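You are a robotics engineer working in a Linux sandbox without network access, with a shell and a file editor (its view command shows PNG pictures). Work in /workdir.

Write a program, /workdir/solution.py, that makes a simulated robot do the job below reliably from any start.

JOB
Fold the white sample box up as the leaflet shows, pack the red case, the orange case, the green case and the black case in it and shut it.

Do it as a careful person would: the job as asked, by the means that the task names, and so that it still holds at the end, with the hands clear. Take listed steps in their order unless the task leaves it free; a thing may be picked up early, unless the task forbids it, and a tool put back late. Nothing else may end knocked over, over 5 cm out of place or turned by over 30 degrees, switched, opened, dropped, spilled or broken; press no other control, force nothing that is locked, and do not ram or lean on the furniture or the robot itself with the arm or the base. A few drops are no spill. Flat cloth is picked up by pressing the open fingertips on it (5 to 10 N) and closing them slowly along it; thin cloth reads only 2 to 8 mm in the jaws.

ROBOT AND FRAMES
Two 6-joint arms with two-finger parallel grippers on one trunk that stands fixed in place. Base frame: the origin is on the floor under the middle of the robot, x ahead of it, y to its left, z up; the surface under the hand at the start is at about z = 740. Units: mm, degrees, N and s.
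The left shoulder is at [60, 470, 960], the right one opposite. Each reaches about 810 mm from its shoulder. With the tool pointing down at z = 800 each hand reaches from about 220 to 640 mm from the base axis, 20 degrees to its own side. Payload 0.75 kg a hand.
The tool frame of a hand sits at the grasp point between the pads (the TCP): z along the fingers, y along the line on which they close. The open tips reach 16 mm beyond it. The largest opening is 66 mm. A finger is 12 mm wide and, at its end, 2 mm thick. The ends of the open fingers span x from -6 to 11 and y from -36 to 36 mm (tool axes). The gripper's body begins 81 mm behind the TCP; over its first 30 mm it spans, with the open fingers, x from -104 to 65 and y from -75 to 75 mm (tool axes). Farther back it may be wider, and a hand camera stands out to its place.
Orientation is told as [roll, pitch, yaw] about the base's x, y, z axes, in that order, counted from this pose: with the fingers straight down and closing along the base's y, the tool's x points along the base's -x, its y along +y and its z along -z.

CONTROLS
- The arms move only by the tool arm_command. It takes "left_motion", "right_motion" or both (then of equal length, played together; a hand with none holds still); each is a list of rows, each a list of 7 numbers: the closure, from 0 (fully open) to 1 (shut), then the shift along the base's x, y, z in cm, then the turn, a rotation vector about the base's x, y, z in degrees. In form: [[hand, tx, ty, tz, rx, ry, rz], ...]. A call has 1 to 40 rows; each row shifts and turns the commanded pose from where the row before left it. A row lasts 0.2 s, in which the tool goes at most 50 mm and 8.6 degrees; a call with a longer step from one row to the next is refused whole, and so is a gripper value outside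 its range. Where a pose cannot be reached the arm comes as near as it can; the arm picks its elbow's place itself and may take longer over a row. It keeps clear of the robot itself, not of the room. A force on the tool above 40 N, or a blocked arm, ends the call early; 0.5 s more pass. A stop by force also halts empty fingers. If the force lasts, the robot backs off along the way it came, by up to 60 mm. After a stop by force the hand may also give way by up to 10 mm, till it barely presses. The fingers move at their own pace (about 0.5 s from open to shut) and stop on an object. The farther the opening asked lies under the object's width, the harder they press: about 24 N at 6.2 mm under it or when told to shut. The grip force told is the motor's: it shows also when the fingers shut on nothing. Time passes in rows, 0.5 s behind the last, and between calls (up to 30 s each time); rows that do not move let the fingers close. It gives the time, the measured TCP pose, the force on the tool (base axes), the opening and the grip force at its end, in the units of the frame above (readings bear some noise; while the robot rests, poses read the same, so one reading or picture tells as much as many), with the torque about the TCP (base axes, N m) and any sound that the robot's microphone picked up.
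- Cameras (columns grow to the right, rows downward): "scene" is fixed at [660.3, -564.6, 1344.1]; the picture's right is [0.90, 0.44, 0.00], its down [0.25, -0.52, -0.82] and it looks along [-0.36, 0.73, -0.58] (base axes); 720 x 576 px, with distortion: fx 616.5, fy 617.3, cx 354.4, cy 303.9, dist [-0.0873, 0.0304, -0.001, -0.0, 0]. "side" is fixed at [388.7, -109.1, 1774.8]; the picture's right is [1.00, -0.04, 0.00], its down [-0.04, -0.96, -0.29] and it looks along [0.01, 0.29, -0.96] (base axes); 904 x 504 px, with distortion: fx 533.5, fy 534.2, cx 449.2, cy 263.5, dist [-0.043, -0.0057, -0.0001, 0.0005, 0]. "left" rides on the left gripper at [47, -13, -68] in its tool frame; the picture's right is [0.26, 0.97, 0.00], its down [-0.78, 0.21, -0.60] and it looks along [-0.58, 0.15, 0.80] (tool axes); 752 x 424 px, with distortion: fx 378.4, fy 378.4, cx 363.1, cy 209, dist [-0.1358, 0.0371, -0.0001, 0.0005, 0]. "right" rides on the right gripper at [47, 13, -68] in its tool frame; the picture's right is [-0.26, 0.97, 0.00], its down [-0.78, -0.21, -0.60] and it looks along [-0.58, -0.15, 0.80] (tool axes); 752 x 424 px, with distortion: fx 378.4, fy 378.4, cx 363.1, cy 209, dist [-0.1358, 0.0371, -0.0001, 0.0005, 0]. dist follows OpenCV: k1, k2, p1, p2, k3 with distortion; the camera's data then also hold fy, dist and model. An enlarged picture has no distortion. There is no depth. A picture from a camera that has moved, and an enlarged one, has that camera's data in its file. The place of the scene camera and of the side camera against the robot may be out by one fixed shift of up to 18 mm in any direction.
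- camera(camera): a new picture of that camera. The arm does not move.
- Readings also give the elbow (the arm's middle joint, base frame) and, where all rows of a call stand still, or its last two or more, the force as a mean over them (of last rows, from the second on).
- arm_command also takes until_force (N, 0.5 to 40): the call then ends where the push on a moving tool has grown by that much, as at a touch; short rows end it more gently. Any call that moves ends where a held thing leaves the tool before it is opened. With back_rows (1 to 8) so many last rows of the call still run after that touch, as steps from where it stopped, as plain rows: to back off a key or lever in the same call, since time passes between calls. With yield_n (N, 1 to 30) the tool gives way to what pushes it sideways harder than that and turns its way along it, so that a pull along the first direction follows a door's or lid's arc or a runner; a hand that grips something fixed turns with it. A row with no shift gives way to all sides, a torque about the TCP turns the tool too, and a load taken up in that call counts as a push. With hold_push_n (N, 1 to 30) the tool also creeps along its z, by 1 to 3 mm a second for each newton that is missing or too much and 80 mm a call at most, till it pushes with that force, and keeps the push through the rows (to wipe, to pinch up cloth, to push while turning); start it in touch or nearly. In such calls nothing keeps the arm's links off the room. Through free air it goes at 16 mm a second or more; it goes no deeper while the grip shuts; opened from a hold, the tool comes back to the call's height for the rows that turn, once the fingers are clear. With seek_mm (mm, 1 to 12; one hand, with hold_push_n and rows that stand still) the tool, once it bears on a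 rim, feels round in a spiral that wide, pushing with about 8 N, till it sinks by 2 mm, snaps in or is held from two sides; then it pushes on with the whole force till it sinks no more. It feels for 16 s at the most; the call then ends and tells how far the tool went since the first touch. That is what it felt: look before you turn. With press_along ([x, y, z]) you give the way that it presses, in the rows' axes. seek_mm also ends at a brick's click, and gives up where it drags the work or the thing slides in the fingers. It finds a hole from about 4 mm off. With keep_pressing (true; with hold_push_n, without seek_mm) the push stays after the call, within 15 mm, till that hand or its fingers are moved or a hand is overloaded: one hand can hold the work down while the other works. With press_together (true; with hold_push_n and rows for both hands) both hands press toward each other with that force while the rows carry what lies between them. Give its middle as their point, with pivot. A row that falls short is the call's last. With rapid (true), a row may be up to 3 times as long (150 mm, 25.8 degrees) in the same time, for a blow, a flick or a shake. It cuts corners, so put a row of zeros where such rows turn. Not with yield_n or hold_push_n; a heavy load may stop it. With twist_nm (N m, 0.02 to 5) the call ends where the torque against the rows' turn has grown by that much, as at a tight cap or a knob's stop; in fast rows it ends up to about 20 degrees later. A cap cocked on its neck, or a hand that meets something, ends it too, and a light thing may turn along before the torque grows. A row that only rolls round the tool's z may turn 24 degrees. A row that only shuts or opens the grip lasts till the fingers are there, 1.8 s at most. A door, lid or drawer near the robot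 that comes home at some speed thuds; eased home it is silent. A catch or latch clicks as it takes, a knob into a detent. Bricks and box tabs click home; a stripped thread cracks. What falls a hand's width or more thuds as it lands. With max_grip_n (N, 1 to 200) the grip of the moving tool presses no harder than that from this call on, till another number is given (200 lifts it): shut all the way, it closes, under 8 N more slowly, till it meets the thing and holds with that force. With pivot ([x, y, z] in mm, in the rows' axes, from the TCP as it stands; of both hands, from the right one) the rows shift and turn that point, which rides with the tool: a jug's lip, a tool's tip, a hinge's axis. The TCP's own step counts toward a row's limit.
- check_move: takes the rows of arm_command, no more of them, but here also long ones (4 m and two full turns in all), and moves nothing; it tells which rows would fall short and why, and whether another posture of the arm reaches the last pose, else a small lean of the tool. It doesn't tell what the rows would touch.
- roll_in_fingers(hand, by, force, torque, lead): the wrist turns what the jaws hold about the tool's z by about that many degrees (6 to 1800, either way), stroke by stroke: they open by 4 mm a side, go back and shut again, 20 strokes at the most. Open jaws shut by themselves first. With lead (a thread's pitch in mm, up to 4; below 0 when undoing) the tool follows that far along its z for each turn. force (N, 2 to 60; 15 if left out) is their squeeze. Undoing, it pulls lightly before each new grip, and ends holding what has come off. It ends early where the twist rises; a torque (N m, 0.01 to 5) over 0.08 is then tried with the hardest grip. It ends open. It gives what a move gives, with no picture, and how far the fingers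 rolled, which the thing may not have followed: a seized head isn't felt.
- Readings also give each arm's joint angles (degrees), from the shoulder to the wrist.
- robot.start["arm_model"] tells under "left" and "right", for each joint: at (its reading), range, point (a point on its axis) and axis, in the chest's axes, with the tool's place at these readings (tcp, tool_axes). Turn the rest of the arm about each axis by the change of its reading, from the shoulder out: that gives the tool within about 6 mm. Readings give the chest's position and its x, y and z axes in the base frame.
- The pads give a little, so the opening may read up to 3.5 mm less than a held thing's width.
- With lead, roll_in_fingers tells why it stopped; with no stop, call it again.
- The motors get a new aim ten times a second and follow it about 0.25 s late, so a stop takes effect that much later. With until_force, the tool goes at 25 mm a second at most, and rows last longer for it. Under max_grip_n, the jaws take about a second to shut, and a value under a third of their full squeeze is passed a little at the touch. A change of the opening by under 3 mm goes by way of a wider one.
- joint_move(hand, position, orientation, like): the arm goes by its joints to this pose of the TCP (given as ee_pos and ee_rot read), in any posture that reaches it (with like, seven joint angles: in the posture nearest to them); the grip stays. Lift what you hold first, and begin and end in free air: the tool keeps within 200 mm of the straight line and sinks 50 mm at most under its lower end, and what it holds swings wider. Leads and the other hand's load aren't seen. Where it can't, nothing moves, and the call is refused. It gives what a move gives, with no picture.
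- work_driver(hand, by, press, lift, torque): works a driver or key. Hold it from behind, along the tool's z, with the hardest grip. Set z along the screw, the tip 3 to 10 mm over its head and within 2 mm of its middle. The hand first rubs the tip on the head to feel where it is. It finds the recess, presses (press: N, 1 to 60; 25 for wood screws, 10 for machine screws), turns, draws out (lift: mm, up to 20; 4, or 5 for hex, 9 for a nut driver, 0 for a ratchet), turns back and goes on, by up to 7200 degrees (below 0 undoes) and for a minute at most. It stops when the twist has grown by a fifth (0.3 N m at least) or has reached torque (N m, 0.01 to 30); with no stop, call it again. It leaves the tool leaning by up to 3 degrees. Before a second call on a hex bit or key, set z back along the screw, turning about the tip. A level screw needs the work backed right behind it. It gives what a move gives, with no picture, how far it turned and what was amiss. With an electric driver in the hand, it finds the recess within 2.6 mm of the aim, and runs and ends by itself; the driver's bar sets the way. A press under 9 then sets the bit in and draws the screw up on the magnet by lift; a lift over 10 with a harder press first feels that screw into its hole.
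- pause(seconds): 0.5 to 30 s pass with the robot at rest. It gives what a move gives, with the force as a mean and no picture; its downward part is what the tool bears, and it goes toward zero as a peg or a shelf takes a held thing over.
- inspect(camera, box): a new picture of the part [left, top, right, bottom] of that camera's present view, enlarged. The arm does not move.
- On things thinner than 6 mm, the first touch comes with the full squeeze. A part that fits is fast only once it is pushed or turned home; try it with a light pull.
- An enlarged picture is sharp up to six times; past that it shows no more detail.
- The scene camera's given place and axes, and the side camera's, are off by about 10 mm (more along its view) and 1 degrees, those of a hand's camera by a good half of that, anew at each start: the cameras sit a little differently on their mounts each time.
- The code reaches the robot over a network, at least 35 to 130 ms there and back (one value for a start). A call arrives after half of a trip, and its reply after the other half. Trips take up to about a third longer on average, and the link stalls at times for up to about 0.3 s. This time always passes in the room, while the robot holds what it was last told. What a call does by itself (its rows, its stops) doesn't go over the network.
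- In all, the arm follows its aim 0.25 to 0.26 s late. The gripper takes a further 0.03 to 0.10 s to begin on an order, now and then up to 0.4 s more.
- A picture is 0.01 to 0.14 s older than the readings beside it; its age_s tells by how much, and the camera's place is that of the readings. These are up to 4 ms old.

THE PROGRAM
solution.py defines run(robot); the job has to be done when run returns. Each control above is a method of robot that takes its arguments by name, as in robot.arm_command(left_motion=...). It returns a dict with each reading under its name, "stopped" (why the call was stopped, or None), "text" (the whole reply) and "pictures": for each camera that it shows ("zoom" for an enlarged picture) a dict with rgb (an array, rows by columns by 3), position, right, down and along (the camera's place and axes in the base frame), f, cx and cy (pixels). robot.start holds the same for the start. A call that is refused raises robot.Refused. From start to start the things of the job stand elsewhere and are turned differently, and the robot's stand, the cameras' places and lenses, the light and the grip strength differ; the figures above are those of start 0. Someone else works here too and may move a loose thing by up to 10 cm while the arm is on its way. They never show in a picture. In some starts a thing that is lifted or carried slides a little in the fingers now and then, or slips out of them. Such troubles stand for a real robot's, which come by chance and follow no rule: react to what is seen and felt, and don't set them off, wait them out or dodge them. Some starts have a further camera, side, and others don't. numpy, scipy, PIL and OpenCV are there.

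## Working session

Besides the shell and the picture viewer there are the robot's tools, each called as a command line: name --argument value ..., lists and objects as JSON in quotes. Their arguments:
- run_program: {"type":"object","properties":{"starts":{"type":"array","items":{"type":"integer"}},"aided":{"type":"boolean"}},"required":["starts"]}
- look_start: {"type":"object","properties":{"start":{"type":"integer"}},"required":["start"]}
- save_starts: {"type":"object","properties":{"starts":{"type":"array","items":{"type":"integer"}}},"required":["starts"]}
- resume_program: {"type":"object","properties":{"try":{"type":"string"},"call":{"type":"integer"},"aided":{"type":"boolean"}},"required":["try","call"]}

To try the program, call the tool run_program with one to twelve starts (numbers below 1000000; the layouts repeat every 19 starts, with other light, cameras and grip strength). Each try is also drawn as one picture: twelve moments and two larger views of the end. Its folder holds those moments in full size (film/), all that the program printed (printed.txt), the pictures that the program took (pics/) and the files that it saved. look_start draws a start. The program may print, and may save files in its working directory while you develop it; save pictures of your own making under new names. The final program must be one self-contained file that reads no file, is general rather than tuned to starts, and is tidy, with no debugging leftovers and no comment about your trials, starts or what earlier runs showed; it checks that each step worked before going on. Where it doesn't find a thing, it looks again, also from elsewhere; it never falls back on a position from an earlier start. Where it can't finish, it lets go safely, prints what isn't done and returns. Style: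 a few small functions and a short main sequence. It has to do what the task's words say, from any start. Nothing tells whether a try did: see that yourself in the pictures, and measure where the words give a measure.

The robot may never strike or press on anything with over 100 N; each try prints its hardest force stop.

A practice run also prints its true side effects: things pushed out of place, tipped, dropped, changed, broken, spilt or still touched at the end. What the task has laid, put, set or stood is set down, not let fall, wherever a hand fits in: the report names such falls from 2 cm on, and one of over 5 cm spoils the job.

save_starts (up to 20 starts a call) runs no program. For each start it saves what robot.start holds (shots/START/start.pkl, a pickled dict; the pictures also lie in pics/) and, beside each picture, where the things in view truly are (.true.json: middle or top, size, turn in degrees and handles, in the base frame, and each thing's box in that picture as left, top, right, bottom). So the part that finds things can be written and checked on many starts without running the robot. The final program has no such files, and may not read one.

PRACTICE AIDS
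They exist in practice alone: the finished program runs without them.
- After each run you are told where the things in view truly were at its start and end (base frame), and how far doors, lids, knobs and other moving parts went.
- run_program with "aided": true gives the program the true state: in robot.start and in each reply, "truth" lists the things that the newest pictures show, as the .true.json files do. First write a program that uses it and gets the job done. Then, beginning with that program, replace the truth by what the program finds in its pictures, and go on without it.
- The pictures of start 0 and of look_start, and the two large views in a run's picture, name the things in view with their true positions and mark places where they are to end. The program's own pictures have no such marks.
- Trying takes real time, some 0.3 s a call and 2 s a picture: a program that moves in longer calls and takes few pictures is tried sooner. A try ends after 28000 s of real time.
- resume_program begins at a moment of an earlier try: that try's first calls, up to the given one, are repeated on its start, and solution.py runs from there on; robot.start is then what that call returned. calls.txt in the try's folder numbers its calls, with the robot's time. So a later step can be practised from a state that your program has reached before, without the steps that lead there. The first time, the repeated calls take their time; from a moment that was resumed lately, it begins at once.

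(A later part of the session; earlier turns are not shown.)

```bash
cd /workdir; cat src/c_box.py src/d_see.py
```

```text
# ---------------------------------------------------------------- the box: panels of the flat blank, in mm
# The box frame sits in the middle of the bottom: x across, y toward the lid, z up.
HALF = 1.5                                  # half the card's thickness


def mirror(points):
    return [(-x, y) for x, y in points][::-1]


def both(points):
    return points + mirror(points)


SIDE = [(86.5, -66), (129.3, -66), (129.3, 66), (86.5, 66)]
FRONT_EAR = [(90, -65.7), (90, -120.9), (117.3, -120.9), (127.1, -101.5), (127.1, -65.7)]
BACK_EAR = [(127.1, 65.7), (127.1, 97), (117.3, 116.6), (90, 116.6), (90, 65.7)]
WING = [(81.8, 119.3), (88.5, 120.6), (95.5, 125.3), (102, 132), (110, 144.5), (116.4, 157.2), (116.4, 220.3),
        (81.8, 233.8)]
PANELS = {  # name: parent, point on the crease, axis of the crease, outline
    'bottom': (None, (0, 0), (0, 0), both([(86.5, -69), (86.5, 69)])),
    'side+': ('bottom', (86.5, 0), (0, -1), SIDE),
    'side-': ('bottom', (-86.5, 0), (0, 1), mirror(SIDE)),
    'front ear+': ('side+', (108, -65.7), (-1, 0), FRONT_EAR),
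    'front ear-': ('side-', (-108, -65.7), (-1, 0), mirror(FRONT_EAR)),
    'back ear+': ('side+', (108, 65.7), (1, 0), BACK_EAR),
    'back ear-': ('side-', (-108, 65.7), (1, 0), mirror(BACK_EAR)),
    'front': ('bottom', (0, -69), (-1, 0), both([(87.7, -112.5), (87.7, -69)])),
    'rim': ('front', (0, -112.1), (-1, 0), both([(83, -118.8), (83.3, -112.1)])),
    'inner': ('rim', (0, -118.8), (-1, 0), both([(80.4, -159.2), (83, -118.8)])),
    'back': ('bottom', (0, 69), (1, 0), both([(86, 69), (86, 112.3)])),
    'lid': ('back', (0, 112.1), (1, 0), both([(82, 112.1), (82, 240)])),
    'wing+': ('lid', (81.8, 186), (0, -1), WING),
    'wing-': ('lid', (-81.8, 186), (0, 1), mirror(WING)),
    'flap': ('lid', (0, 239.8), (1, 0), both([(77, 239.8), (64.7, 275.3)])),
}
NAMES = list(PANELS)
CUT_EDGES = {
    'side+': SIDE, 'front ear+': FRONT_EAR, 'back ear+': BACK_EAR, 'wing+': WING,
    'front': [(87.7, -112.5), (87.7, -74)],
    'inner': [(0, -159.2), (30, -159.2), (32, -162.3), (63, -162.3), (65, -159.2), (80.4, -159.2), (83, -119)],
    'back': [(86, 69), (86, 112.3)],
    'flap': [(77, 240.5), (64.7, 275.3), (0, 275.3)],
    'bottom': [(29, -64.7), (29, -59.4), (66, -59.4), (66, -64.7), (29, -64.7)],
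}


def points_along(line, spacing):
    """Evenly spaced points on a polyline, each with the line's direction."""
    out = []
    for a, b in zip(np.array(line[:-1], float), np.array(line[1:], float)):
        count = int(round((np.linalg.norm(b - a) - 1.5) / spacing))
        out += [np.r_[a + (b - a) * (k + .5) / count, unit(b - a)] for k in range(count)]
    return out


def ancestry(name):
    return [] if name == 'bottom' else ancestry(PANELS[name][0]) + [name]


EDGES = np.array([np.r_[NAMES.index(panel), point] for name, line in CUT_EDGES.items()
                  for panel, cut in ((name, line), (name.replace('+', '-'), mirror(line)))
                  for point in points_along(cut, 3.)])
CARRIED_BY = np.array([[crease in ancestry(name) for crease in NAMES[1:]] for name in NAMES])


def crease(name):
    """Point on a panel's crease and the crease's axis, in the flat blank."""
    return np.r_[PANELS[name][1], 0.], np.r_[PANELS[name][2], 0.]


def panel_frames(pose, angles):
    frames = [pose]
    for name, angle in zip(NAMES[1:], angles):
        point, axis = crease(name)
        frames.append(frames[NAMES.index(PANELS[name][0])] @ about(point, axis * angle))
    return np.array(frames)


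def hidden(frames, eye, points, owners):
    """Which points some other panel hides from the eye."""
    out = np.zeros(len(points), bool)
    for k, name in enumerate(NAMES):
        back = np.linalg.inv(frames[k])
        e, p, outline = apply(back, eye), apply(back, points), np.array(PANELS[name][3])
        face = np.sign(e[2]) * HALF
        share = (e[2] - face) / (e[2] - p[:, 2] + 1e-9)
        offset = (e[:2] + share[:, None] * (p[:, :2] - e[:2]))[:, None] - outline
        side = unit(np.roll(outline, -1, 0) - outline)
        inside = (offset[..., 1] * side[:, 0] - offset[..., 0] * side[:, 1]).min(1) > -1
        out |= inside & (share > 0) & ((p[:, 2] - face) * np.sign(e[2]) < -.7) & (owners != k)
    return out


def box_edges(frames, camera):
    """Visible points on the cut edges: panel, place, direction along the edge, direction off the card."""
    k, eye = EDGES[:, 0].astype(int), camera[:3, 3]
    face = HALF * np.sign(np.einsum('ij,ij->i', eye - frames[:, :3, 3], frames[:, :3, 2]))[k]
    points = np.einsum('nij,nj->ni', frames[k, :3, :3], np.c_[EDGES[:, 1:3], face]) + frames[k, :3, 3]
    along = np.einsum('nij,nj->ni', frames[k, :3, :2], EDGES[:, 3:5])
    outward = np.cross(along, frames[k, :3, 2])
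    seen = ~hidden(frames, eye, points, k) & ((points - eye) @ camera[:3, 2] > 20)
    return k[seen], points[seen], along[seen], outward[seen]


def finger_edges(width):
    """Points on the fingers' outlines in the tool frame: place, direction along, direction into the finger."""
    near, far = np.array([7.7, .6, 16.5]), np.array([-2.3, 0, 16.5])
    lines = [([far, near - .6 * Y], 1., -Z + .3 * Y), ([near, near + [7.6, 18.8, -40]], 2., -X - Y),
             ([far, far + [-14.8, 4, -40]], 2., X + Y)]
    out = np.array([np.r_[p, inward] for line, spacing, inward in lines for p in points_along(line, spacing)])
    out[:, 1] += width / 2
    out = np.r_[out, out * np.tile([1, -1, 1], 3)]
    return out[:, :3], out[:, 3:6], out[:, 6:]


# ---------------------------------------------------------------- seeing
SURE = .55                                  # share of the box's edges that a picture must confirm


def camera_pose(picture):
    return frame(np.array([picture['right'], picture['down'], picture['along']]).T, picture['position'])


def project(picture, camera, points):
    p = (np.asarray(points) - camera[:3, 3]) @ camera[:3, :3]
    depth = np.maximum(p[..., 2], 1e-3)
    x, y = p[..., 0] / depth, p[..., 1] / depth
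    k1, k2, p1, p2, k3 = picture.get('dist', np.zeros(5))
    r = np.minimum(x * x + y * y, 3)
    scale = 1 + r * (k1 + r * (k2 + r * k3))
    u = x * scale + 2 * p1 * x * y + p2 * (r + 2 * x * x)
    v = y * scale + 2 * p2 * x * y + p1 * (r + 2 * y * y)
    return np.stack([picture['f'] * u + picture['cx'], picture.get('fy', picture['f']) * v + picture['cy']], -1)


def sample(image, pixels):
    pixels = np.clip(pixels, -9, 9999).astype('f4')
    return cv2.remap(image, pixels[..., 0], pixels[..., 1], cv2.INTER_LINEAR, borderMode=cv2.BORDER_REPLICATE)


def disc(size):
    return cv2.getStructuringElement(cv2.MORPH_ELLIPSE, (size, size))


def hue(rgb):
    return rgb / (rgb.sum(-1, keepdims=True) + 1.)


def warmth(hues):
    return hues[..., 0] - hues[..., 2]


class View:
    """A picture prepared for finding the card's edges."""

    def __init__(self, name, picture):
        self.name, self.picture = name, picture
        rgb = picture['rgb'].astype('f4')
        blue = cv2.GaussianBlur(rgb[..., 2], (0, 0), .8)
        top = np.percentile(blue, 97)
        self.white = blue / top
        self.bright = cv2.GaussianBlur(rgb.max(2), (0, 0), .8) / top
        dark = cv2.morphologyEx((self.bright < .36).astype('u1'), cv2.MORPH_OPEN, disc(13))
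        self.robot = cv2.dilate(dark, disc(9))

    def normals(self, camera, points, along, outward):
        """Pixels of edge points, the edges' normals there, and pixels moved along them per mm in x, y, z."""
        pixels = project(self.picture, camera, points)
        slopes = np.stack([project(self.picture, camera, points + e * .1) - pixels for e in np.eye(3)], 2) * 10
        tangent = unit(np.einsum('nij,nj->ni', slopes, along))
        normal = np.c_[tangent[:, 1], -tangent[:, 0]]
        normal *= np.sign(np.einsum('ni,nij,nj->n', normal, slopes, outward))[:, None]
        return pixels, normal, np.einsum('ni,nij->nj', normal, slopes)

    def inside(self, pixels):
        return ((pixels > 3) & (pixels < np.array(self.white.shape[::-1]) - 4)).all(-1)

    def clear(self, pixels):
        """Which pixels lie in the picture and off the robot."""
        rows = pixels if pixels.ndim == 3 else np.r_[pixels, [[0, 0]]][None]
        return self.inside(pixels) & (sample(self.robot, rows) == 0).ravel()[:pixels[..., 0].size].reshape(pixels.shape[:-1])

    def steps(self, pixels, normal, reach, fingers=False):
        """Distance along each normal to the likeliest step from light to dark, and its height (0 for none)."""
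        span = np.arange(-np.ceil(reach.max()) - 2, np.ceil(reach.max()) + 2.1, .5)
        line = pixels[:, None] + normal[:, None] * span[:, None]
        value = sample(np.minimum(self.bright, .6) if fingers else self.white, line)
        drop, span, rows = value[:, :-4] - value[:, 4:], span[2:-2], np.arange(len(pixels))
        drop = drop * (self.inside(line) if fingers else self.clear(line))[:, 2:-2]
        nearness = np.where(abs(span) <= reach[:, None], 1 - .5 * (span / reach[:, None]) ** 2, 0)
        best = np.clip(np.argmax((np.minimum(drop, .22) + .05 * drop) * nearness, 1), 2, len(span) - 3)
        for _ in range(3):
            uphill = np.sign(drop[rows, best + 1] - drop[rows, best - 1]).astype(int)
            best = np.clip(best + uphill * (drop[rows, best + uphill] > drop[rows, best]), 2, len(span) - 3)
        a, b, c = (drop[rows, best + k] for k in (-1, 0, 1))
        offset = span[best] + .25 * np.clip((a - c) / (a - 2 * b + c - 1e-9), -2, 2)
        return offset, b * ((b > .07) & (a > 0) & (c > 0) & (abs(offset) < reach + 1))


def level_grid(centre, reach, height, step):
    """Points on a level plane round a centre; rows run along x and columns along y."""
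    span = np.arange(-reach, reach + step / 2, step)
    return np.stack(np.meshgrid(centre[0] + span, centre[1] + span, [height], indexing='ij'), -1)[:, :, 0]


def slot(name):
    """Where a crease's angle sits in the state."""
    return 5 + NAMES.index(name)


def carried(owners, creases):
    """Which of these panels turn with any of the creases."""
    return CARRIED_BY[owners][:, [NAMES.index(name) - 1 for name in creases]].any(1)


class World:
    """Joint estimate of the box's pose, its crease angles and the errors of arms and cameras."""
    POSE, ANGLES = slice(0, 6), slice(6, 20)
    ERRORS = {'left': slice(20, 37), 'right': slice(37, 54), 'scene': slice(54, 60), 'side': slice(60, 66)}

    def __init__(self, robot):
        self.robot = robot
        self.state = np.zeros(66)
        fixed = [12, 12, 20, 1, 1, 1]
        self.cov = np.diag(np.r_[np.zeros(20), ARM_SIGMA, ARM_SIGMA, fixed, fixed] ** 2)
        self.arms = {side: Arm(robot, side, self.state[self.ERRORS[side]]) for side in ('left', 'right')}
        self.left, self.right = self.arms.values()
        self.left.partner, self.right.partner = self.right, self.left
        self.misses = {name: 0 for name in ('scene', 'side') if name in robot.start['pictures']}
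        self.calibrated, self.cases, self.station, self.room, self.table_hue = [], {}, None, None, None

    def box(self, state=None):
        s = self.state if state is None else state
        return frame(turn(Z * s[5]), s[:3])

    def frames(self, state=None):
        s = self.state if state is None else state
        return panel_frames(self.box(s), s[self.ANGLES])

    def corners(self):
        return np.concatenate([apply(pose, np.c_[outline, np.zeros(len(outline))])
                               for pose, (*_, outline) in zip(self.frames(), PANELS.values())])

    def angle(self, name):
        return self.state[slot(name)]

    def expect(self, name, angle, sigma):
        k = slot(name)
        self.state[k], self.cov[k], self.cov[:, k] = angle, 0, 0
        self.cov[k, k] = sigma ** 2

    def doubt(self, sigma, *names):
        for name in names:
            self.expect(name, self.angle(name), sigma)

    def loosen(self, shift, spin):
        """Allow for the box having slid on the table."""
        self.cov[[0, 1, 5], [0, 1, 5]] += np.array([shift, shift, spin]) ** 2
        k = 6 + np.flatnonzero(CARRIED_BY[1:] @ (abs(self.state[self.ANGLES]) > 3))
        self.cov[k, k] += 1.2 ** 2

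    def place(self, x, y, yaw):
        self.state[self.POSE] = x, y, TABLE + HALF, 0, 0, yaw

    def view(self, name, points=None, margin=0.):
        """A new picture; from a fixed camera, an enlarged one of the place round these points."""
        if name in self.arms:
            k = np.arange(66)[self.ERRORS[name]][:11]
            self.cov[k, k] += np.r_[.03, .03, .03, .08, .08, .08, 0, 0, .3, .3, .3] ** 2
        elif points is not None:
            whole = self.robot.start['pictures'][name]
            size = np.array(whole['rgb'].shape[1::-1])
            around = np.concatenate([points + margin * way for way in (X, -X, Y, -Y)])
            pixels = np.clip(project(whole, self.camera(name, whole), around), 0, size)
            half = size * np.clip(np.ptp(pixels, axis=0) / size / 2, .09, .5).max()
            middle = np.clip((pixels.min(0) + pixels.max(0)) / 2, half, size - half)
            part = [int(round(v)) for v in np.r_[middle - half, middle + half]]
            return View(name, self.robot.inspect(camera=name, box=part)['pictures']['zoom'])
        return View(name, self.robot.camera(camera=name)['pictures'][name])

    def camera(self, name, picture, state=None):
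        errors = (self.state if state is None else state)[self.ERRORS[name]]
        if name not in self.arms:
            return camera_pose(picture) @ frame(turn(errors[3:]), errors[:3])
        arm = self.arms[name]
        q = solve_joints(arm.shoulder, camera_pose(picture) @ np.linalg.inv(arm.mount))
        return arm.true_tool(q, errors) @ arm.true_mount(errors)

    def pixels(self, view, points):
        return project(view.picture, self.camera(view.name, view.picture), points)

    def pose_slopes(self, pose_of, part):
        """How a pose shifts and turns with each number of one part of the state."""
        pose, slopes = pose_of(self.state), np.zeros((6, 66))
        for k in range(66)[part]:
            slopes[:, k] = gap(pose, pose_of(self.state + .05 * (np.arange(66) == k))) / .05
        return slopes

    @staticmethod
    def rigid_rows(slope, points, centre):
        return np.c_[slope, np.radians(np.cross(points - centre, slope))]

    def card_rows(self, view, state, camera, slopes):
        """Pixels and normals of the visible card edges, and how they move with the state."""
        frames = self.frames(state)
        owners, points, along, outward = box_edges(frames, camera)
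        pixels, normal, slope = view.normals(camera, points, along, outward)
        rows = -self.rigid_rows(slope, points, camera[:3, 3]) @ slopes
        rows[:, self.POSE] = self.rigid_rows(slope, points, state[:3])
        for k, panel in enumerate(NAMES[1:]):
            point, axis = crease(panel)
            moment = np.radians(np.cross(points - apply(frames[k + 1], point), slope))
            rows[:, 6 + k] = moment @ frames[k + 1][:3, :3] @ axis * CARRIED_BY[owners, k]
        keep = view.clear(pixels)
        return pixels[keep], normal[keep], rows[keep], owners[keep]

    def finger_rows(self, view, state, mount, slopes):
        points, along, inward = finger_edges(self.arms[view.name].width)
        pixels, normal, slope = view.normals(mount, points, along, inward)
        rows, keep = -self.rigid_rows(slope, points, mount[:3, 3]) @ slopes, view.inside(pixels)
        return pixels[keep], normal[keep], rows[keep], np.zeros(keep.sum(), int)

    def fit(self, view, state, widest, skip=(), fingers=False):
        """Pull the estimate onto the edges in a picture; gives state, covariance, and hit and panel per edge point."""
        def camera(s):
            return self.arms[view.name].true_mount(s[part]) if fingers else self.camera(view.name, view.picture, s)

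        part = self.ERRORS[view.name]
        slopes = self.pose_slopes(camera, part)
        for limit in [r for r in (45, 45, 30, 30, 20, 20, 14, 10, 7, 5, 3, 3) if r <= widest]:
            edges = (self.finger_rows if fingers else self.card_rows)(view, state, camera(state), slopes)
            pixels, normal, rows, owners = (values[~carried(edges[3], skip)] for values in edges)
            if len(pixels) < 12:
                return self.state.copy(), self.cov, np.zeros(0, bool), np.zeros(0, int)
            reach = np.minimum(3 + 2.5 * np.sqrt(np.einsum('ij,ij->i', rows @ self.cov, rows)), limit)
            offset, height = view.steps(pixels, normal, reach, fingers)
            target, miss = offset + rows @ (state - self.state), offset * .5
            for _ in range(4):
                weight = (height > 0) / (1 + (miss / (reach / 4)) ** 2) / (1 + reach / 3) ** 2
                cov = np.linalg.solve(np.eye(66) + self.cov @ ((rows.T * weight) @ rows), self.cov)
                change = cov @ (rows.T @ (weight * target))
                miss = target - rows @ change
            state = self.state + change
        return state, (cov + cov.T) / 2, (height > 0) & (abs(miss) < 1.3), owners

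    def search(self, view, shift, spin, skip):
        """The few poses of the box, this near to the present one, whose edges best match the picture."""
        camera, step = self.camera(view.name, view.picture), 3 if shift < 60 else 5
        owners, points, _, outward = box_edges(self.frames(), camera)
        chosen, eye, count = np.flatnonzero(~carried(owners, skip))[::step - 1], camera[:3, 3], int(shift / step)
        grid = level_grid(self.state, shift + 350, TABLE + 3, step)
        pixels = self.pixels(view, grid)
        white = np.where(view.clear(pixels), sample(view.white, pixels), np.float32('nan'))
        windows, found = np.lib.stride_tricks.sliding_window_view(white, (2 * count + 1,) * 2), []
        for yaw in np.arange(-spin, spin + 1, 2.5):
            sides = []
            for probe in (-step - .5, step + .5):
                rays = apply(about(self.state[:3], Z * yaw), points[chosen] + outward[chosen] * probe) - eye
                cells = (eye + rays * (TABLE + 3 - eye[2]) / rays[:, 2:] - grid[0, 0])[:, :2] / step - count
                sides.append(windows[tuple(np.clip(cells.round(), 0, len(windows) - 1).astype(int).T)])
            score = np.nansum(np.clip(sides[0] - sides[1], 0, .25) - .08, 0)
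            found.append((score.max(), yaw, *(np.array(divmod(score.argmax(), len(score))) - count) * step))
        peaks = sorted(f for k, f in enumerate(found) if f == max(found[max(k - 2, 0):k + 3]))[-3:]
        return [self.state + np.r_[x, y, 0, 0, 0, yaw, np.zeros(60)]
                for score, yaw, x, y in peaks if score >= min(peaks[-1][0], .7 * peaks[-1][0])]

    def likeliest(self, view, state, guesses):
        """The two guesses at some crease angles whose edges show best in the picture."""
        camera, scores = self.camera(view.name, view.picture, state), []
        for guess in guesses:
            owners, *edges = box_edges(self.frames(self.guessed(state, guess)), camera)
            pixels, normal, _ = view.normals(camera, *edges)
            keep = carried(owners, guess) & view.clear(pixels)
            heights = view.steps(pixels[keep], normal[keep], np.full(keep.sum(), 2.5))[1] if keep.any() else 0
            scores.append(np.sum(np.minimum(heights, .25) - .06))
        peaks = [k for k in np.argsort(scores) if scores[k] == max(scores[max(k - 2, 0):k + 3])]
        return [guesses[k] for k in peaks[-2:]]

    @staticmethod
    def guessed(state, guess):
        out = state.copy()
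        out[[slot(name) for name in guess]] = list(guess.values())
        return out

    def look(self, view, guesses=({},), shift=0, spin=0, widest=14):
        """Update the estimate from a picture, seeking the box this far round its place and trying guesses at some
        crease angles. Tells whether its edges were found."""
        before, fits, loose = (self.state.copy(), self.cov.copy()), [], guesses[0]
        RECORD(self, view, guesses, shift, spin, widest)  #D
        if shift:
            self.loosen(shift / 2, spin / 2)
        starts = self.search(view, shift, spin, loose) if shift else [before[0]]
        if loose:
            poses = [self.fit(view, start, widest, loose) for start in starts]
            starts = [max(poses, key=lambda fit: fit[2].sum() - .5 * len(fit[2]))[0]]
        for guess in self.likeliest(view, starts[0], guesses) if loose else guesses:
            for panel, angle in guess.items():
                self.expect(panel, angle, 5)
            for start in starts:
                state, cov, hits, owners = self.fit(view, self.guessed(start, guess), widest)
                own = hits[carried(owners, loose)] if loose else hits
                share = min(hits.sum() / max(len(hits), 40 + shift), own.sum() / max(len(own), 24) + .15)
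                fits.append((hits.sum() - .5 * len(hits) + 30 * (share > SURE), share, state, cov))
        _, share, state, cov = max(fits, key=lambda fit: fit[0])
        DEBUG(self, view, state, share)  #D
        self.state[:], self.cov = (state, cov) if share > SURE else before
        return share > SURE

    def aim(self, arm, point, distance=250., spin=0., lean=(0, 0)):
        """Point a hand's camera at a point, leaning the hand outward as far as its reach needs."""
        outward, poses = turn(Z * heading(point - arm.shoulder)), []
        for far in np.arange(0, 1.5, .25):
            pose = hand_pose(Z * 0, outward @ [lean[0] + far * .7, lean[1], -1], outward @ turn(Z * spin / (1 + far)) @ Y)
            poses.append(arm.viewing(pose, point, distance + 60 * far))
        arm.swing(max(poses, key=lambda pose: min(arm.slack(pose), 2)), OPEN)

    def calibrate(self, arm):
        """Learn where a hand and its camera truly are by looking at the box from several sides."""
        views, good = [(270, 0, (0, 0)), (220, 50, (.1, .5)), (220, -50, (.1, -.5)), (200, 0, (-.2, 0)), (200, 90, (.6, 0))], 0
        for distance, spin, lean in views:
            self.aim(arm, apply(self.box(), (0, -10, 0)), distance, spin, lean)
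            view = self.view(arm.side)
            if not good:
                state, cov, hits, _ = self.fit(view, self.state.copy(), 45, fingers=True)
                if hits.sum() > .45 * max(len(hits), 30):
                    self.state[:], self.cov = state, cov
            good += good and self.look(view, widest=45) or self.look(view, shift=57, spin=12, widest=45) or \
                self.look(view, shift=140, spin=30, widest=45)
        log('calibrated', good, arm.errors)  #D
        if good < 3:
            raise Failed(f'the {arm.side} camera did not find the box')
        self.calibrated.append(arm)

    def glance(self, patience, guesses, shift, spin):
        """Seek the box with the fixed cameras, leaving out those that have lately missed it this often."""
        for name in sorted(self.misses, key=self.misses.get):
            if self.misses[name] < patience:
                if self.look(self.view(name, self.corners(), shift), guesses, shift, spin):
                    self.misses[name] = 0
                    return True
                self.misses[name] += 1
        return False

    def track(self, arm, guesses=({},), shift=27, spin=12):
        """Find the box anew after touching it: with a fixed camera if one sees it, and then with the hand's."""
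        middle = np.r_[np.mean([PANELS[name][1] for name in guesses[0]] or [(0, 0)], 0) * .8, 15]
        for patience, turned in ((2, 0), (9, 40), (9, -40)):
            found = self.glance(patience, guesses, shift, spin)
            if found:
                close = self.view(arm.side)
                if self.look(close, widest=20) or guesses[0] and self.look(close, guesses, widest=20):
                    return
            self.aim(arm, apply(self.box(), middle), 225 + shift, turned)
            if self.look(self.view(arm.side), guesses, 0 if found else shift, spin, 20) or found:
                return
            shift, spin = 130, 45
        raise Failed('the box was lost from sight')

    def card_at(self, arm, points, distance, lean=0.):
        """At what share of these points of the box's frame a hand's camera sees card rather than table."""
        points = apply(self.box(), points)
        self.aim(arm, points.mean(0), distance, lean=(lean, 0))
        view = self.view(arm.side)
        pixels = self.pixels(view, points)
        hues = hue(sample(cv2.blur(view.picture['rgb'], (3, 3)), pixels[None]))[0][view.clear(pixels)]
        STRIP(view, pixels, hues)  #D
        return np.mean(warmth(hues) < .6 * warmth(self.table_hue)) if len(hues) else 1.


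# ---------------------------------------------------------------- the table and the cases
CASE, LABEL = (46., 17.), (34., 22.)        # a case's width and height, and its label's sides
COLOURS = {'red': (.67, .28, .23), 'orange': (.93, .57, .25), 'green': (.34, .62, .45), 'black': (.25, .22, .21)}
WORKSPACE = np.array([450., 0., TABLE])


def tint(paint):
    """Hue and brightness of a paint, given as a share of the label's white."""
    return np.r_[(paint - paint.mean()) / (np.linalg.norm(paint - paint.mean()) + .1), paint.max()]


def cases_in(world, view, centre=WORKSPACE, reach=560, top=TABLE + CASE[1]):
    """The cases in a picture, found by their white labels: colour -> pose on the table."""
    grid, found = level_grid(centre, reach, top, 1.), []
    pixels = world.pixels(view, grid)
    rgb = sample(view.picture['rgb'], pixels).astype('f4') * view.inside(pixels)[..., None]
    pale = cv2.morphologyEx(rgb.min(2), cv2.MORPH_CLOSE, disc(3))
    for level in np.linspace(.4, .85, 10) * pale.max():
        for outline in cv2.findContours((pale > level).astype('u1'), cv2.RETR_LIST, cv2.CHAIN_APPROX_SIMPLE)[0]:
            (column, row), sides, angle = cv2.minAreaRect(outline)
            misfit = np.hypot(max(sides) - LABEL[0], min(sides) - LABEL[1])
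            if misfit > 7 or cv2.contourArea(cv2.convexHull(outline)) < .82 * np.prod(sides):
                continue
            pose = frame(turn(Z * (90 * (sides[0] > sides[1]) - angle)), grid[0, 0] * [1, 1, 0] + [row, column, TABLE])
            ring, label = (apply(pose, [(x, y * s, 0) for x in np.linspace(-14, 14, 8) for s in (-1, 1)]) for y in (17, 8))
            ring, label = (sample(rgb, (points - grid[0, 0])[None, :, 1::-1])[0] for points in (ring, label))
            white = np.percentile(label, 70, axis=0) + 1
            paint = np.median(ring, 0) / white
            misfit += 25 * (ring / white).std(0).mean() + 20 * max(paint.min() - .45, 0)
            if misfit < 8 and paint.min() < .65:
                found.append((misfit, pose, paint))
    found.sort(key=lambda case: case[0])
    found = [case for k, case in enumerate(found) if all(np.linalg.norm((case[1] - other[1])[:3, 3]) > 30 for other in found[:k])]
    PAINTS(found)  #D
    unlike = np.array([[np.linalg.norm(tint(paint) - tint(np.array(usual))) for *_, paint in found] for usual in COLOURS.values()])
    return {list(COLOURS)[i]: found[k][1] for i, k in zip(*linear_sum_assignment(np.minimum(unlike, .3))) if unlike[i, k] < .3}
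```

```bash
cd /workdir; cat src/e_fold.py src/dev.py
```

```text
# ---------------------------------------------------------------- folding
# A stance is the way round (1 or -1) that a hand stands on a crease.
# A path is a list of stages; a stage is a speed and a list of (fingertip pose, opening, downward push).
INNER, MIDDLE, OUTER = -1, 0, 1


def hinge(frames, name):
    """Frame on a panel's crease: x along it, y toward the panel when flat, z up from its parent."""
    point, axis = crease(name)
    return frames[NAMES.index(PANELS[name][0])] @ frame(np.array([axis, np.cross(Z, axis), Z]).T, point)


def jaws(place, stance, finger, y, z, roll, width, push=0., order=None, shove=0.):
    """Waypoint with one fingertip at (y, z) of a hinge frame; a positive roll raises the outer finger."""
    rotation = turn(X * roll) @ hand_pose(Z, -Z, Y * stance)[:3, :3]
    middle = np.array([0, y, z]) - finger * width / 2 * np.array([0, cos(roll), sin(roll)])
    return place @ frame(rotation, middle), width if order is None else order, -push * Z - shove * place[:3, 1]


def perform(arm, path, **options):
    for speed, points in path:
        poses, widths, pushes = zip(*points)
        if speed:
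            arm.follow(poses, widths, speed, pushes, free=speed >= 100, **options)
        else:
            arm.swing(poses[0], widths[0])


def opening(length, inside, roll, angle):
    """Opening at which the outer finger touches a flap while the inner one stands this far inside its crease."""
    lead = angle - roll
    at_edge = length * cos(lead) + inside * cos(roll) + HALF * sin(lead) - .1 * (length * sin(lead) - inside * sin(roll))
    at_tip = (HALF + inside * sin(angle) + HALF * cos(angle)) / sin(max(lead, 60))
    return max(at_edge, at_tip) if lead > 70 else at_edge


def stroke_steps(length, rest, inside):
    """Angle of the flap, roll of the hand and opening in a stroke. The flap's edge sticks to the pad until it is
    steep enough to slide up it."""
    height, steps = max(length * sin(rest) - HALF * cos(rest) - HALF, 0), []
    for roll in np.arange(0, 41 if rest < 8 else 49, 4):
        lead = np.degrees(np.arcsin(min((height + inside * sin(roll)) / length, sin(72))))
        steps.append((roll + lead, roll))
    if lead > 58:
        steps += [(angle, min(roll, 150 - .7 * angle)) for angle in np.arange(roll + lead + 6, 95 + 2 * inside, 6)]
    return [(angle, roll, opening(length, inside, roll, angle)) for angle, roll in steps]


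def between(place, stance, inner, outer, push=0., load=0.):
    """Waypoint with the two fingertips at these (y, z) of a hinge frame."""
    span = np.subtract(outer, inner)
    width = min(np.linalg.norm(span), OPEN)
    return jaws(place, stance, INNER, *inner, heading(span), width, push, max(width - load, 0))


def let_go(arm, place, stance, inside, roll, by):
    """Open the fingers round the inner one, so that the flap springs back without dragging the box, and rise."""
    def at(width, z=HALF, push=0., order=None):
        return jaws(place, stance, INNER, -inside, z, roll, min(width, OPEN), push, order)

    widths = np.linspace(arm.width, min(arm.width + by, OPEN), int(by / 5) + 2)
    perform(arm, [(90, [at(widths[0], push=8, order=arm.grip)] + [at(width, push=8) for width in widths[1:]] +
                   [at(widths[-1], 6), jaws(place, stance, INNER, -inside, 60, min(roll, 20), OPEN)])], max_grip_n=200)


def inner_finger(arm, place):
    """Where the inner fingertip stands in a hinge frame."""
    tip = np.linalg.inv(place) @ arm.tip
    return tip[:3, 3] - tip[:3, 1] * np.sign(tip[1, 1]) * arm.width / 2


def stroke(arm, place, stance, length, rest, peak, hold, bias):
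    """One finger holds the card down inside a crease while the other takes the flap by its edge and folds it over."""
    def at(roll, width, order=None, z=HALF, force=None, out=0., shove=0.):
        return jaws(place, stance, INNER, out - inside, z, roll, width, push if force is None else force, order, shove)

    push, out = np.interp(rest, [8, 20, 40], [20, 17, 15]), 5 * (rest > 8)
    inside = min(OPEN - 5 - length * cos(rest) - HALF * sin(rest), length - 3)
    width = stroke_steps(length, rest, inside)[0][2]
    first, start = np.interp(rest, [2, 6, 15], [bias - 170 / width, -120 / width, -.5]), min(width + 10, OPEN)
    perform(arm, [(0, [at(first, OPEN, z=65, force=0, out=out)]),
                  (100, [at(first, OPEN, z=28, force=0, out=out), at(first, start, z=9, force=0)])])
    arm.settle(at(first, start, z=9)[0], 3., 1)
    perform(arm, [(50, [at(first, start, z=1, force=0), at(first, start, force=15)])])
    log('  land', inner_finger(arm, place), 'in %.1f' % inside, arm.force.round())  #D
    place = place @ frame(origin=Z * np.clip(inner_finger(arm, place)[2] - HALF, -3, 3))
    perform(arm, [(90, [at(first, width, width - 9)] * 2)], max_grip_n=8)
    inside -= np.clip(width - arm.width + .5, -3, 6)
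    place = place @ frame(origin=Y * (inner_finger(arm, place)[1] + inside))
    log('  held inside %.1f w %.1f sq %.0f' % (inside, arm.width, arm.squeeze))  #D
    steps = [step for step in stroke_steps(length, rest, inside) if step[0] <= peak]
    spare = arm.width - steps[0][2]
    points = [at(roll, width + spare, width + spare - np.interp(angle, [70, 115], [9, 3.2]), shove=2) for angle, roll, width in steps]
    points = [(pose, order, force) for (pose, _, force), order in zip(points, np.minimum.accumulate([p[1] for p in points]))]
    gentle = sum(angle < 100 for angle, *_ in steps)
    perform(arm, [(35, points[1:gentle])], max_grip_n=8)
    if points[gentle:]:
        perform(arm, [(35, points[gentle:])], max_grip_n=200)
    angle, roll, _ = steps[-1]
    log('  part %.0f' % angle, inner_finger(arm, place), 'w %.1f/%.1f sq %.0f' % (arm.width, steps[-1][2], arm.squeeze))  #D
    arm.wait(hold)
    let_go(arm, place, stance, inside, roll, np.interp(angle, [40, 90, 140], [8, 20, 45]))


def sweep(arm, place, stance, length, rest, goal, hold):
    """Fold a flap that already stands right over, the outer fingertip circling the crease."""
    inner = (-min(length + 4, OPEN - 3 - length * (cos(rest) - .1)), HALF)

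    def at(angle, push=14.):
        radius, off = np.interp(angle, [rest, 100, 180], [12, 26, 28]), np.interp(angle, [rest, 100], [12, 2])
        return between(place, stance, inner, radius * np.array([cos(angle), sin(angle)]) +
                       off * np.array([sin(angle), -cos(angle)]), push)

    def open_at(z, push=0., wide=0.):
        return jaws(place, stance, INNER, inner[0] + wide, z, 1, OPEN, push)

    perform(arm, [(0, [open_at(75, wide=9)]), (100, [open_at(28, wide=9), open_at(9, wide=1)]), (40, [open_at(1), open_at(1, 13)]),
                  (55, [at(angle) for angle in np.linspace(rest + 10, goal, 14)])])
    log('  sweep', inner_finger(arm, place), arm.width, arm.squeeze, 'd %.0f' % inner[0])  #D
    arm.wait(hold)
    perform(arm, [(90, [at(angle, 9) for angle in np.linspace(goal, 85, 8)] + [jaws(place, stance, INNER, inner[0], 5, 15, OPEN)]),
                  (100, [jaws(place, stance, INNER, inner[0], 70, 10, OPEN)])])


def ray(angle, length):
    return length * np.array([cos(angle), sin(angle)])


def leaning(point, stance, lean):
    """The waypoint with the hand leaning along the wall, away from the hinge frame's middle."""
    pose, *rest = point
    return pose @ frame(turn(Y * lean * stance), -Z * 5 * abs(sin(lean))), *rest


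def raise_path(place, stance, lean, front, slope):
    """The outer pad tilts the inner wall upright; the fingers pinch it and draw the front wall up against the ears."""
    def at(point, roll, width, order=None):
        return leaning(jaws(place @ frame(origin=X * 8), stance, OUTER, *point, roll, width, 0, order), stance, lean)

    angles = np.linspace(min(max(slope - 14, 5), 70), 85, 7)
    tips = [ray(front, 43) + ray(angle, np.interp(angle, [5, 45, 85], [36, 30, 22])) for angle in angles]
    rolls = np.interp(angles, [20, 85], [-30, 0])
    return [at(tips[0] + (26, 70), rolls[0], 48), at(tips[0] + (19, 4), rolls[0], 48), at(tips[0] + (9, 0), rolls[0], 48)] + \
        [at(*way) for way in zip(tips, rolls, np.linspace(48, 20, 7))] + \
        [at(ray(angle, 44) + (1.5, 21), 0, 3, 0) for angle in (front, *np.linspace(front, 100, 8))] + \
        [at((20, 68), 0, 28), at((44, 64), -10, 44), at((52, 105), -10, 44)]


def roll_path(place, stance, lean, front, slope):
    """The inner finger leads the inner wall over the ears and turns it down, while the outer finger comes down behind
    the front wall and backs it. The last four points slip up the doubled wall and draw its tabs down."""
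    start = max(43 * cos(front) + max(47 * cos(slope), 0) + 20, 40)
    high, low, behind = (np.interp(slope, [100, 130], ends) for ends in ((65, 55), (46, 27), (29, 42)))
    ways = [((y, high + up), (y + behind, low + up)) for y, up in ((start + 8, 50), (start, 0), (5, 0), (-17, 0))] + \
        [((-30, 56), (1, min(35, low + 3)), 2), ((-37, 46), (-1, 24), 5), ((-35, 33), (-1, 18), 6),
         ((-30, 20), (0, 13), 6), ((-21, 9), (1, 9), 6), ((-8, 7), (2, 7), 4, 10),
         ((-9, 9), (3, 9)), ((-9, 24), (3, 24)), ((-8, 24), (2, 24), 0, 3.5), ((-8, 14), (2, 14), 14, 3.5)]
    return [leaning(between(place @ frame(origin=X * 38), stance, *way), stance, lean) for way in ways]


def press_path(place, stance, lean):
    """Both fingertips press on the inner edge of the wall's top, above the tabs."""
    return [(place @ hand_pose((0, -5, z), (0, sin(lean), -cos(lean)), X * stance), OPEN, -push * Z)
            for z, push in ((100, 0), (56, 0), (44, 0), (42, 16))]


def pin_path(place, stance, lean, inside):
    """Shut fingers come down on the bottom and hold it, leaning away from the other hand."""
    return [leaning(jaws(place @ frame(origin=X * -16), stance, MIDDLE, -inside, z, 30, 10, push), stance, -lean)
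            for z, push in ((85, 0), (11, 0), (2, 0), (3, 15))]


def tuck_path(place, stance, lean):
    """Shut fingers stand before the front wall as a stop, rise over the lid's flap, push it in and lead it down."""
    return [jaws(place @ frame(origin=X * 12), stance, MIDDLE, y, z, -lean, 0) for y, z in
            ((45, 90), (20, 22), (4.5, 22), (36, 45), (36, 95), (11, 92), (-3, 80), (-12, 73), (-17.5, 70),
             (-16.5, 60), (-15.5, 51), (20, 88), (60, 120))]


EAR_SWEEPS = [  # the standing finger's place; angles of the ear, and the other finger's reach, distance and roll at each
    ((22, 32), (-8, 130), (15, 37), (21, 2), (5, 5)),
    ((59, 22), (55, 95, 125, 148), (37, 38, 38, 38), (15, 7, 5, 4), (3, 12, 24, 28))]


def ear_path(box, name, plan, start, goal, stance):
    """One finger stands on the bottom inside a corner while the other sweeps the ear round and back."""
    def at(angle, z=HALF, push=14., wide=0.):
        reach, off, roll = (np.interp(angle, angles, column) for column in columns)
        places = stand, ray(angle - 90, reach) - ray(angle, off)
        a, b = ((np.array([86.5, 65.7]) - p) * np.sign(PANELS[name][1]) for p in places)
        place = box @ frame(turn(Z * (heading(b - a) - 90)), np.r_[a, 0])
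        return jaws(place, stance, INNER, wide, z, roll, min(np.linalg.norm(b - a) / cos(roll) + wide, OPEN), push)

    (stand, angles, *columns), end = plan, goal - 81
    return [(0, [at(start, 70, 0, 13)]), (100, [at(start, 22, 0, 13), at(start, 8, 0, 2)]), (50, [at(start, 1, 0), at(start)]),
            (80, [at(angle) for angle in np.linspace(start, goal, 16)] + [at(goal)] * 15 * (goal > 140)),
            (110, [at(angle) for angle in np.linspace(goal, end, 10)] + [at(end, 5, 0), at(end, 70, 0)])]


# ---- development harness
import pickle, sys, time, os, traceback
np.set_printoptions(precision=1, suppress=True, linewidth=220)
TRUE={'right side':'side+','left side':'side-','right front ear':'front ear+','left front ear':'front ear-','right back ear':'back ear+','left back ear':'back ear-','front wall':'front','wall top':'rim','inner wall':'inner','back wall':'back','lid':'lid','right lid wing':'wing+','left lid wing':'wing-','lid flap':'flap'}
SHORT=dict(zip(NAMES,'B s+ s- fe+ fe- be+ be- F rim in bk lid w+ w- flap'.split()))
class Rob:
    def __init__(s,r): s.r=r; s.n=0; s.start=r.start; s.Refused=r.Refused; s.last=r.start; s.truth=r.start.get('truth'); s.clock=0; s.trace=[]
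    def __getattr__(s,k):
        def f(**kw):
            s.n+=1; r=getattr(s.r,k)(**kw); s.last=r; s.clock=r.get('clock',s.clock)
            if r.get('pictures'): s.truth=r.get('truth')
            if k=='arm_command':
                extra=[' '.join(l for l in r['text'].split('chest axes')[-1].split('\n')[1:] if not l.startswith('stops so far'))]
                if extra and extra[0].strip(): log('   !!',extra[0].strip()[:300])
            return r
        return f
RB=None; LOG=None
def log(*a):
    if LOG: print('[%d %.0fs]'%(RB.n,RB.clock),*a,file=LOG,flush=True)
    else: print(*a)
def truth_angles():
    return {TRUE[t['name'][17:]]:t['now'] for t in RB.truth or [] if t['name'][17:] in TRUE}
def truth_box():
    for t in RB.truth or []:
        if t['name']=='white sample box': return t
def tstr():
    b=truth_box(); a=truth_angles()
    return ('T(%d %d %d y%d t%d) '%(*b['centre'],b['yaw'],b['tilt']) if b else '')+' '.join('%s=%.0f'%(SHORT[k],a[k]) for k in NAMES if k in a and abs(a[k])>.7)
def overlay(w,view,state):
    im=view.picture['rgb'][...,::-1].copy(); C=w.camera(view.name,view.picture,state)
    for u in project(view.picture,C,box_edges(w.frames(state),C)[1]):
        if abs(u).max()<3000: cv2.circle(im,(int(u[0]*8),int(u[1]*8)),8,(0,0,255),-1,cv2.LINE_AA,3)
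    return im
def DEBUG(w,view,state,share):
    global LASTLOOK
    LASTLOOK=view,state,share
    if RB is None: return
    t=truth_angles(); bad=' '.join('%s~%.0f'%(SHORT[k],state[slot(k)]) for k in t if abs(state[slot(k)]-t[k])>5)
    log('look',view.name,'%.2f'%share,'E(%.0f %.0f y%.0f)'%tuple(state[[0,1,5]]),bad,'|',tstr())
    os.makedirs('dbg',exist_ok=True); cv2.imwrite('dbg/%03d_%s.jpg'%(RB.n,view.name),overlay(w,view,state))
    REC[-1].update(out=state.copy(),share=share,truth=t,box=truth_box()); pickle.dump(REC[-1],open('looks.pkl','ab'))
REC=[]
def RECORD(w,view,guesses,shift,spin,widest):
    if RB is not None: REC[:]=[dict(n=view.n,state=w.state.copy(),cov=w.cov.astype('f4'),name=view.name,pic={k:v for k,v in view.picture.items() if k!='rgb'},guesses=guesses,shift=shift,spin=spin,widest=widest)]
def STRIP(view,pixels,hues):
    if RB is None: return
    log('strip',np.percentile(warmth(hues),[0,10,50,90,100])*100 if len(hues) else None,'table %.0f'%(100*warmth(W.table_hue)),len(hues),tstr())
    im=view.picture['rgb'][...,::-1].copy()
    for u in pixels: cv2.circle(im,(int(u[0]),int(u[1])),1,(0,0,255),-1)
    os.makedirs('dbg',exist_ok=True); cv2.imwrite('dbg/%03d_strip.jpg'%RB.n,im)
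_vi=View.__init__
def vi(s,*a): _vi(s,*a); s.n=RB.n if RB else 0
View.__init__=vi
def where(w,a,tag=''):
    B=np.linalg.inv(w.box()); log(tag,'tip',apply(B,a.tip[:3,3]),'err',B[:3,:3]@gap(a.true_tool(a.goal)@TIP,a.tip)[:3],'f',a.force.round(),'w',a.width,a.squeeze)
def snap(w,tag='',centre=(0,-40,30),r=110):
    v=w.view('scene',apply(w.box(),[centre]),r); os.makedirs('dbg',exist_ok=True); cv2.imwrite('dbg/%03d_z%s.jpg'%(RB.n,tag),v.picture['rgb'][...,::-1]); T=list(RB.truth or [])
    if 'side' in w.misses:
        v=w.view('side',apply(w.box(),[centre]),r); cv2.imwrite('dbg/%03d_y%s.jpg'%(RB.n,tag),v.picture['rgb'][...,::-1]); RB.truth=T+list(RB.truth or [])
    log('snap',tag,tstr())
def variant():
    m=re.search(r'start(\d+)',os.getcwd()); return int(m[1])//19 if m else 0
def PAINTS(f):
    global LASTP
    LASTP=f
def WORLD(w):
    global W
    W=w
def SNAP(a,tag):
    where(W,a,tag); lid=not(tag[0] in 'pr'); snap(W,tag,(0,50,50) if lid else (0,-50,30),170 if lid else 110)
_track=World.track
def cheat_track(w,arm,guesses=({},),shift=27,spin=12):
    try: _track(w,arm,guesses,shift,spin); lost=False
    except Failed:
        if not RB.start.get('truth'): raise
        lost=True
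    if not RB.start.get('truth'): return
    t=truth_angles(); b=truth_box()
    def wrong(): return [k for k in t if abs(t[k]-w.angle(k))>(9 if k not in('rim','inner') and 'ear' not in k else 16)]
    if lost or wrong() or not b or np.linalg.norm(b['centre'][:2]-w.state[:2])>14:
        RB.camera(camera='scene'); t=t|truth_angles(); b=truth_box() or b; log('CHEAT','lost'*lost,wrong(),tstr())
        if lost or np.linalg.norm(b['centre'][:2]-w.state[:2])>14: w.place(*b['centre'][:2],b['yaw'])
        for k in (t if lost else wrong()): w.expect(k,t[k],2)
        w.loosen(3,1.5); w.aim(arm,w.state[:3],250); w.look(w.view(arm.side),widest=20)
World.track=cheat_track
if 'run' in globals(): job=run
def run(robot):
    global RB,LOG
    RB=Rob(robot); LOG=open('log.txt','w')
    try: job(RB); log('END')
    except Exception: log("ERR "+" ".join(traceback.format_exc().split("\n")[-7:])[-500:])
def PLAY(arm,speed,points,tag,cuts):
    i=0
    for j in [c for c in cuts if c<len(points)]+[len(points)]:
        perform(arm,[(speed,points[i:j])]); i=j; SNAP(arm,'%s%d'%(tag,j))
def CHEAT(w):
    if not RB.start.get('truth'): return
    T=RB.truth; RB.camera(camera='scene'); t=truth_angles(); bad=[k for k in t if abs(t[k]-w.angle(k))>12]
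    for k in bad: w.expect(k,t[k],3)
    if bad: log('CHEAT',bad,tstr())
```

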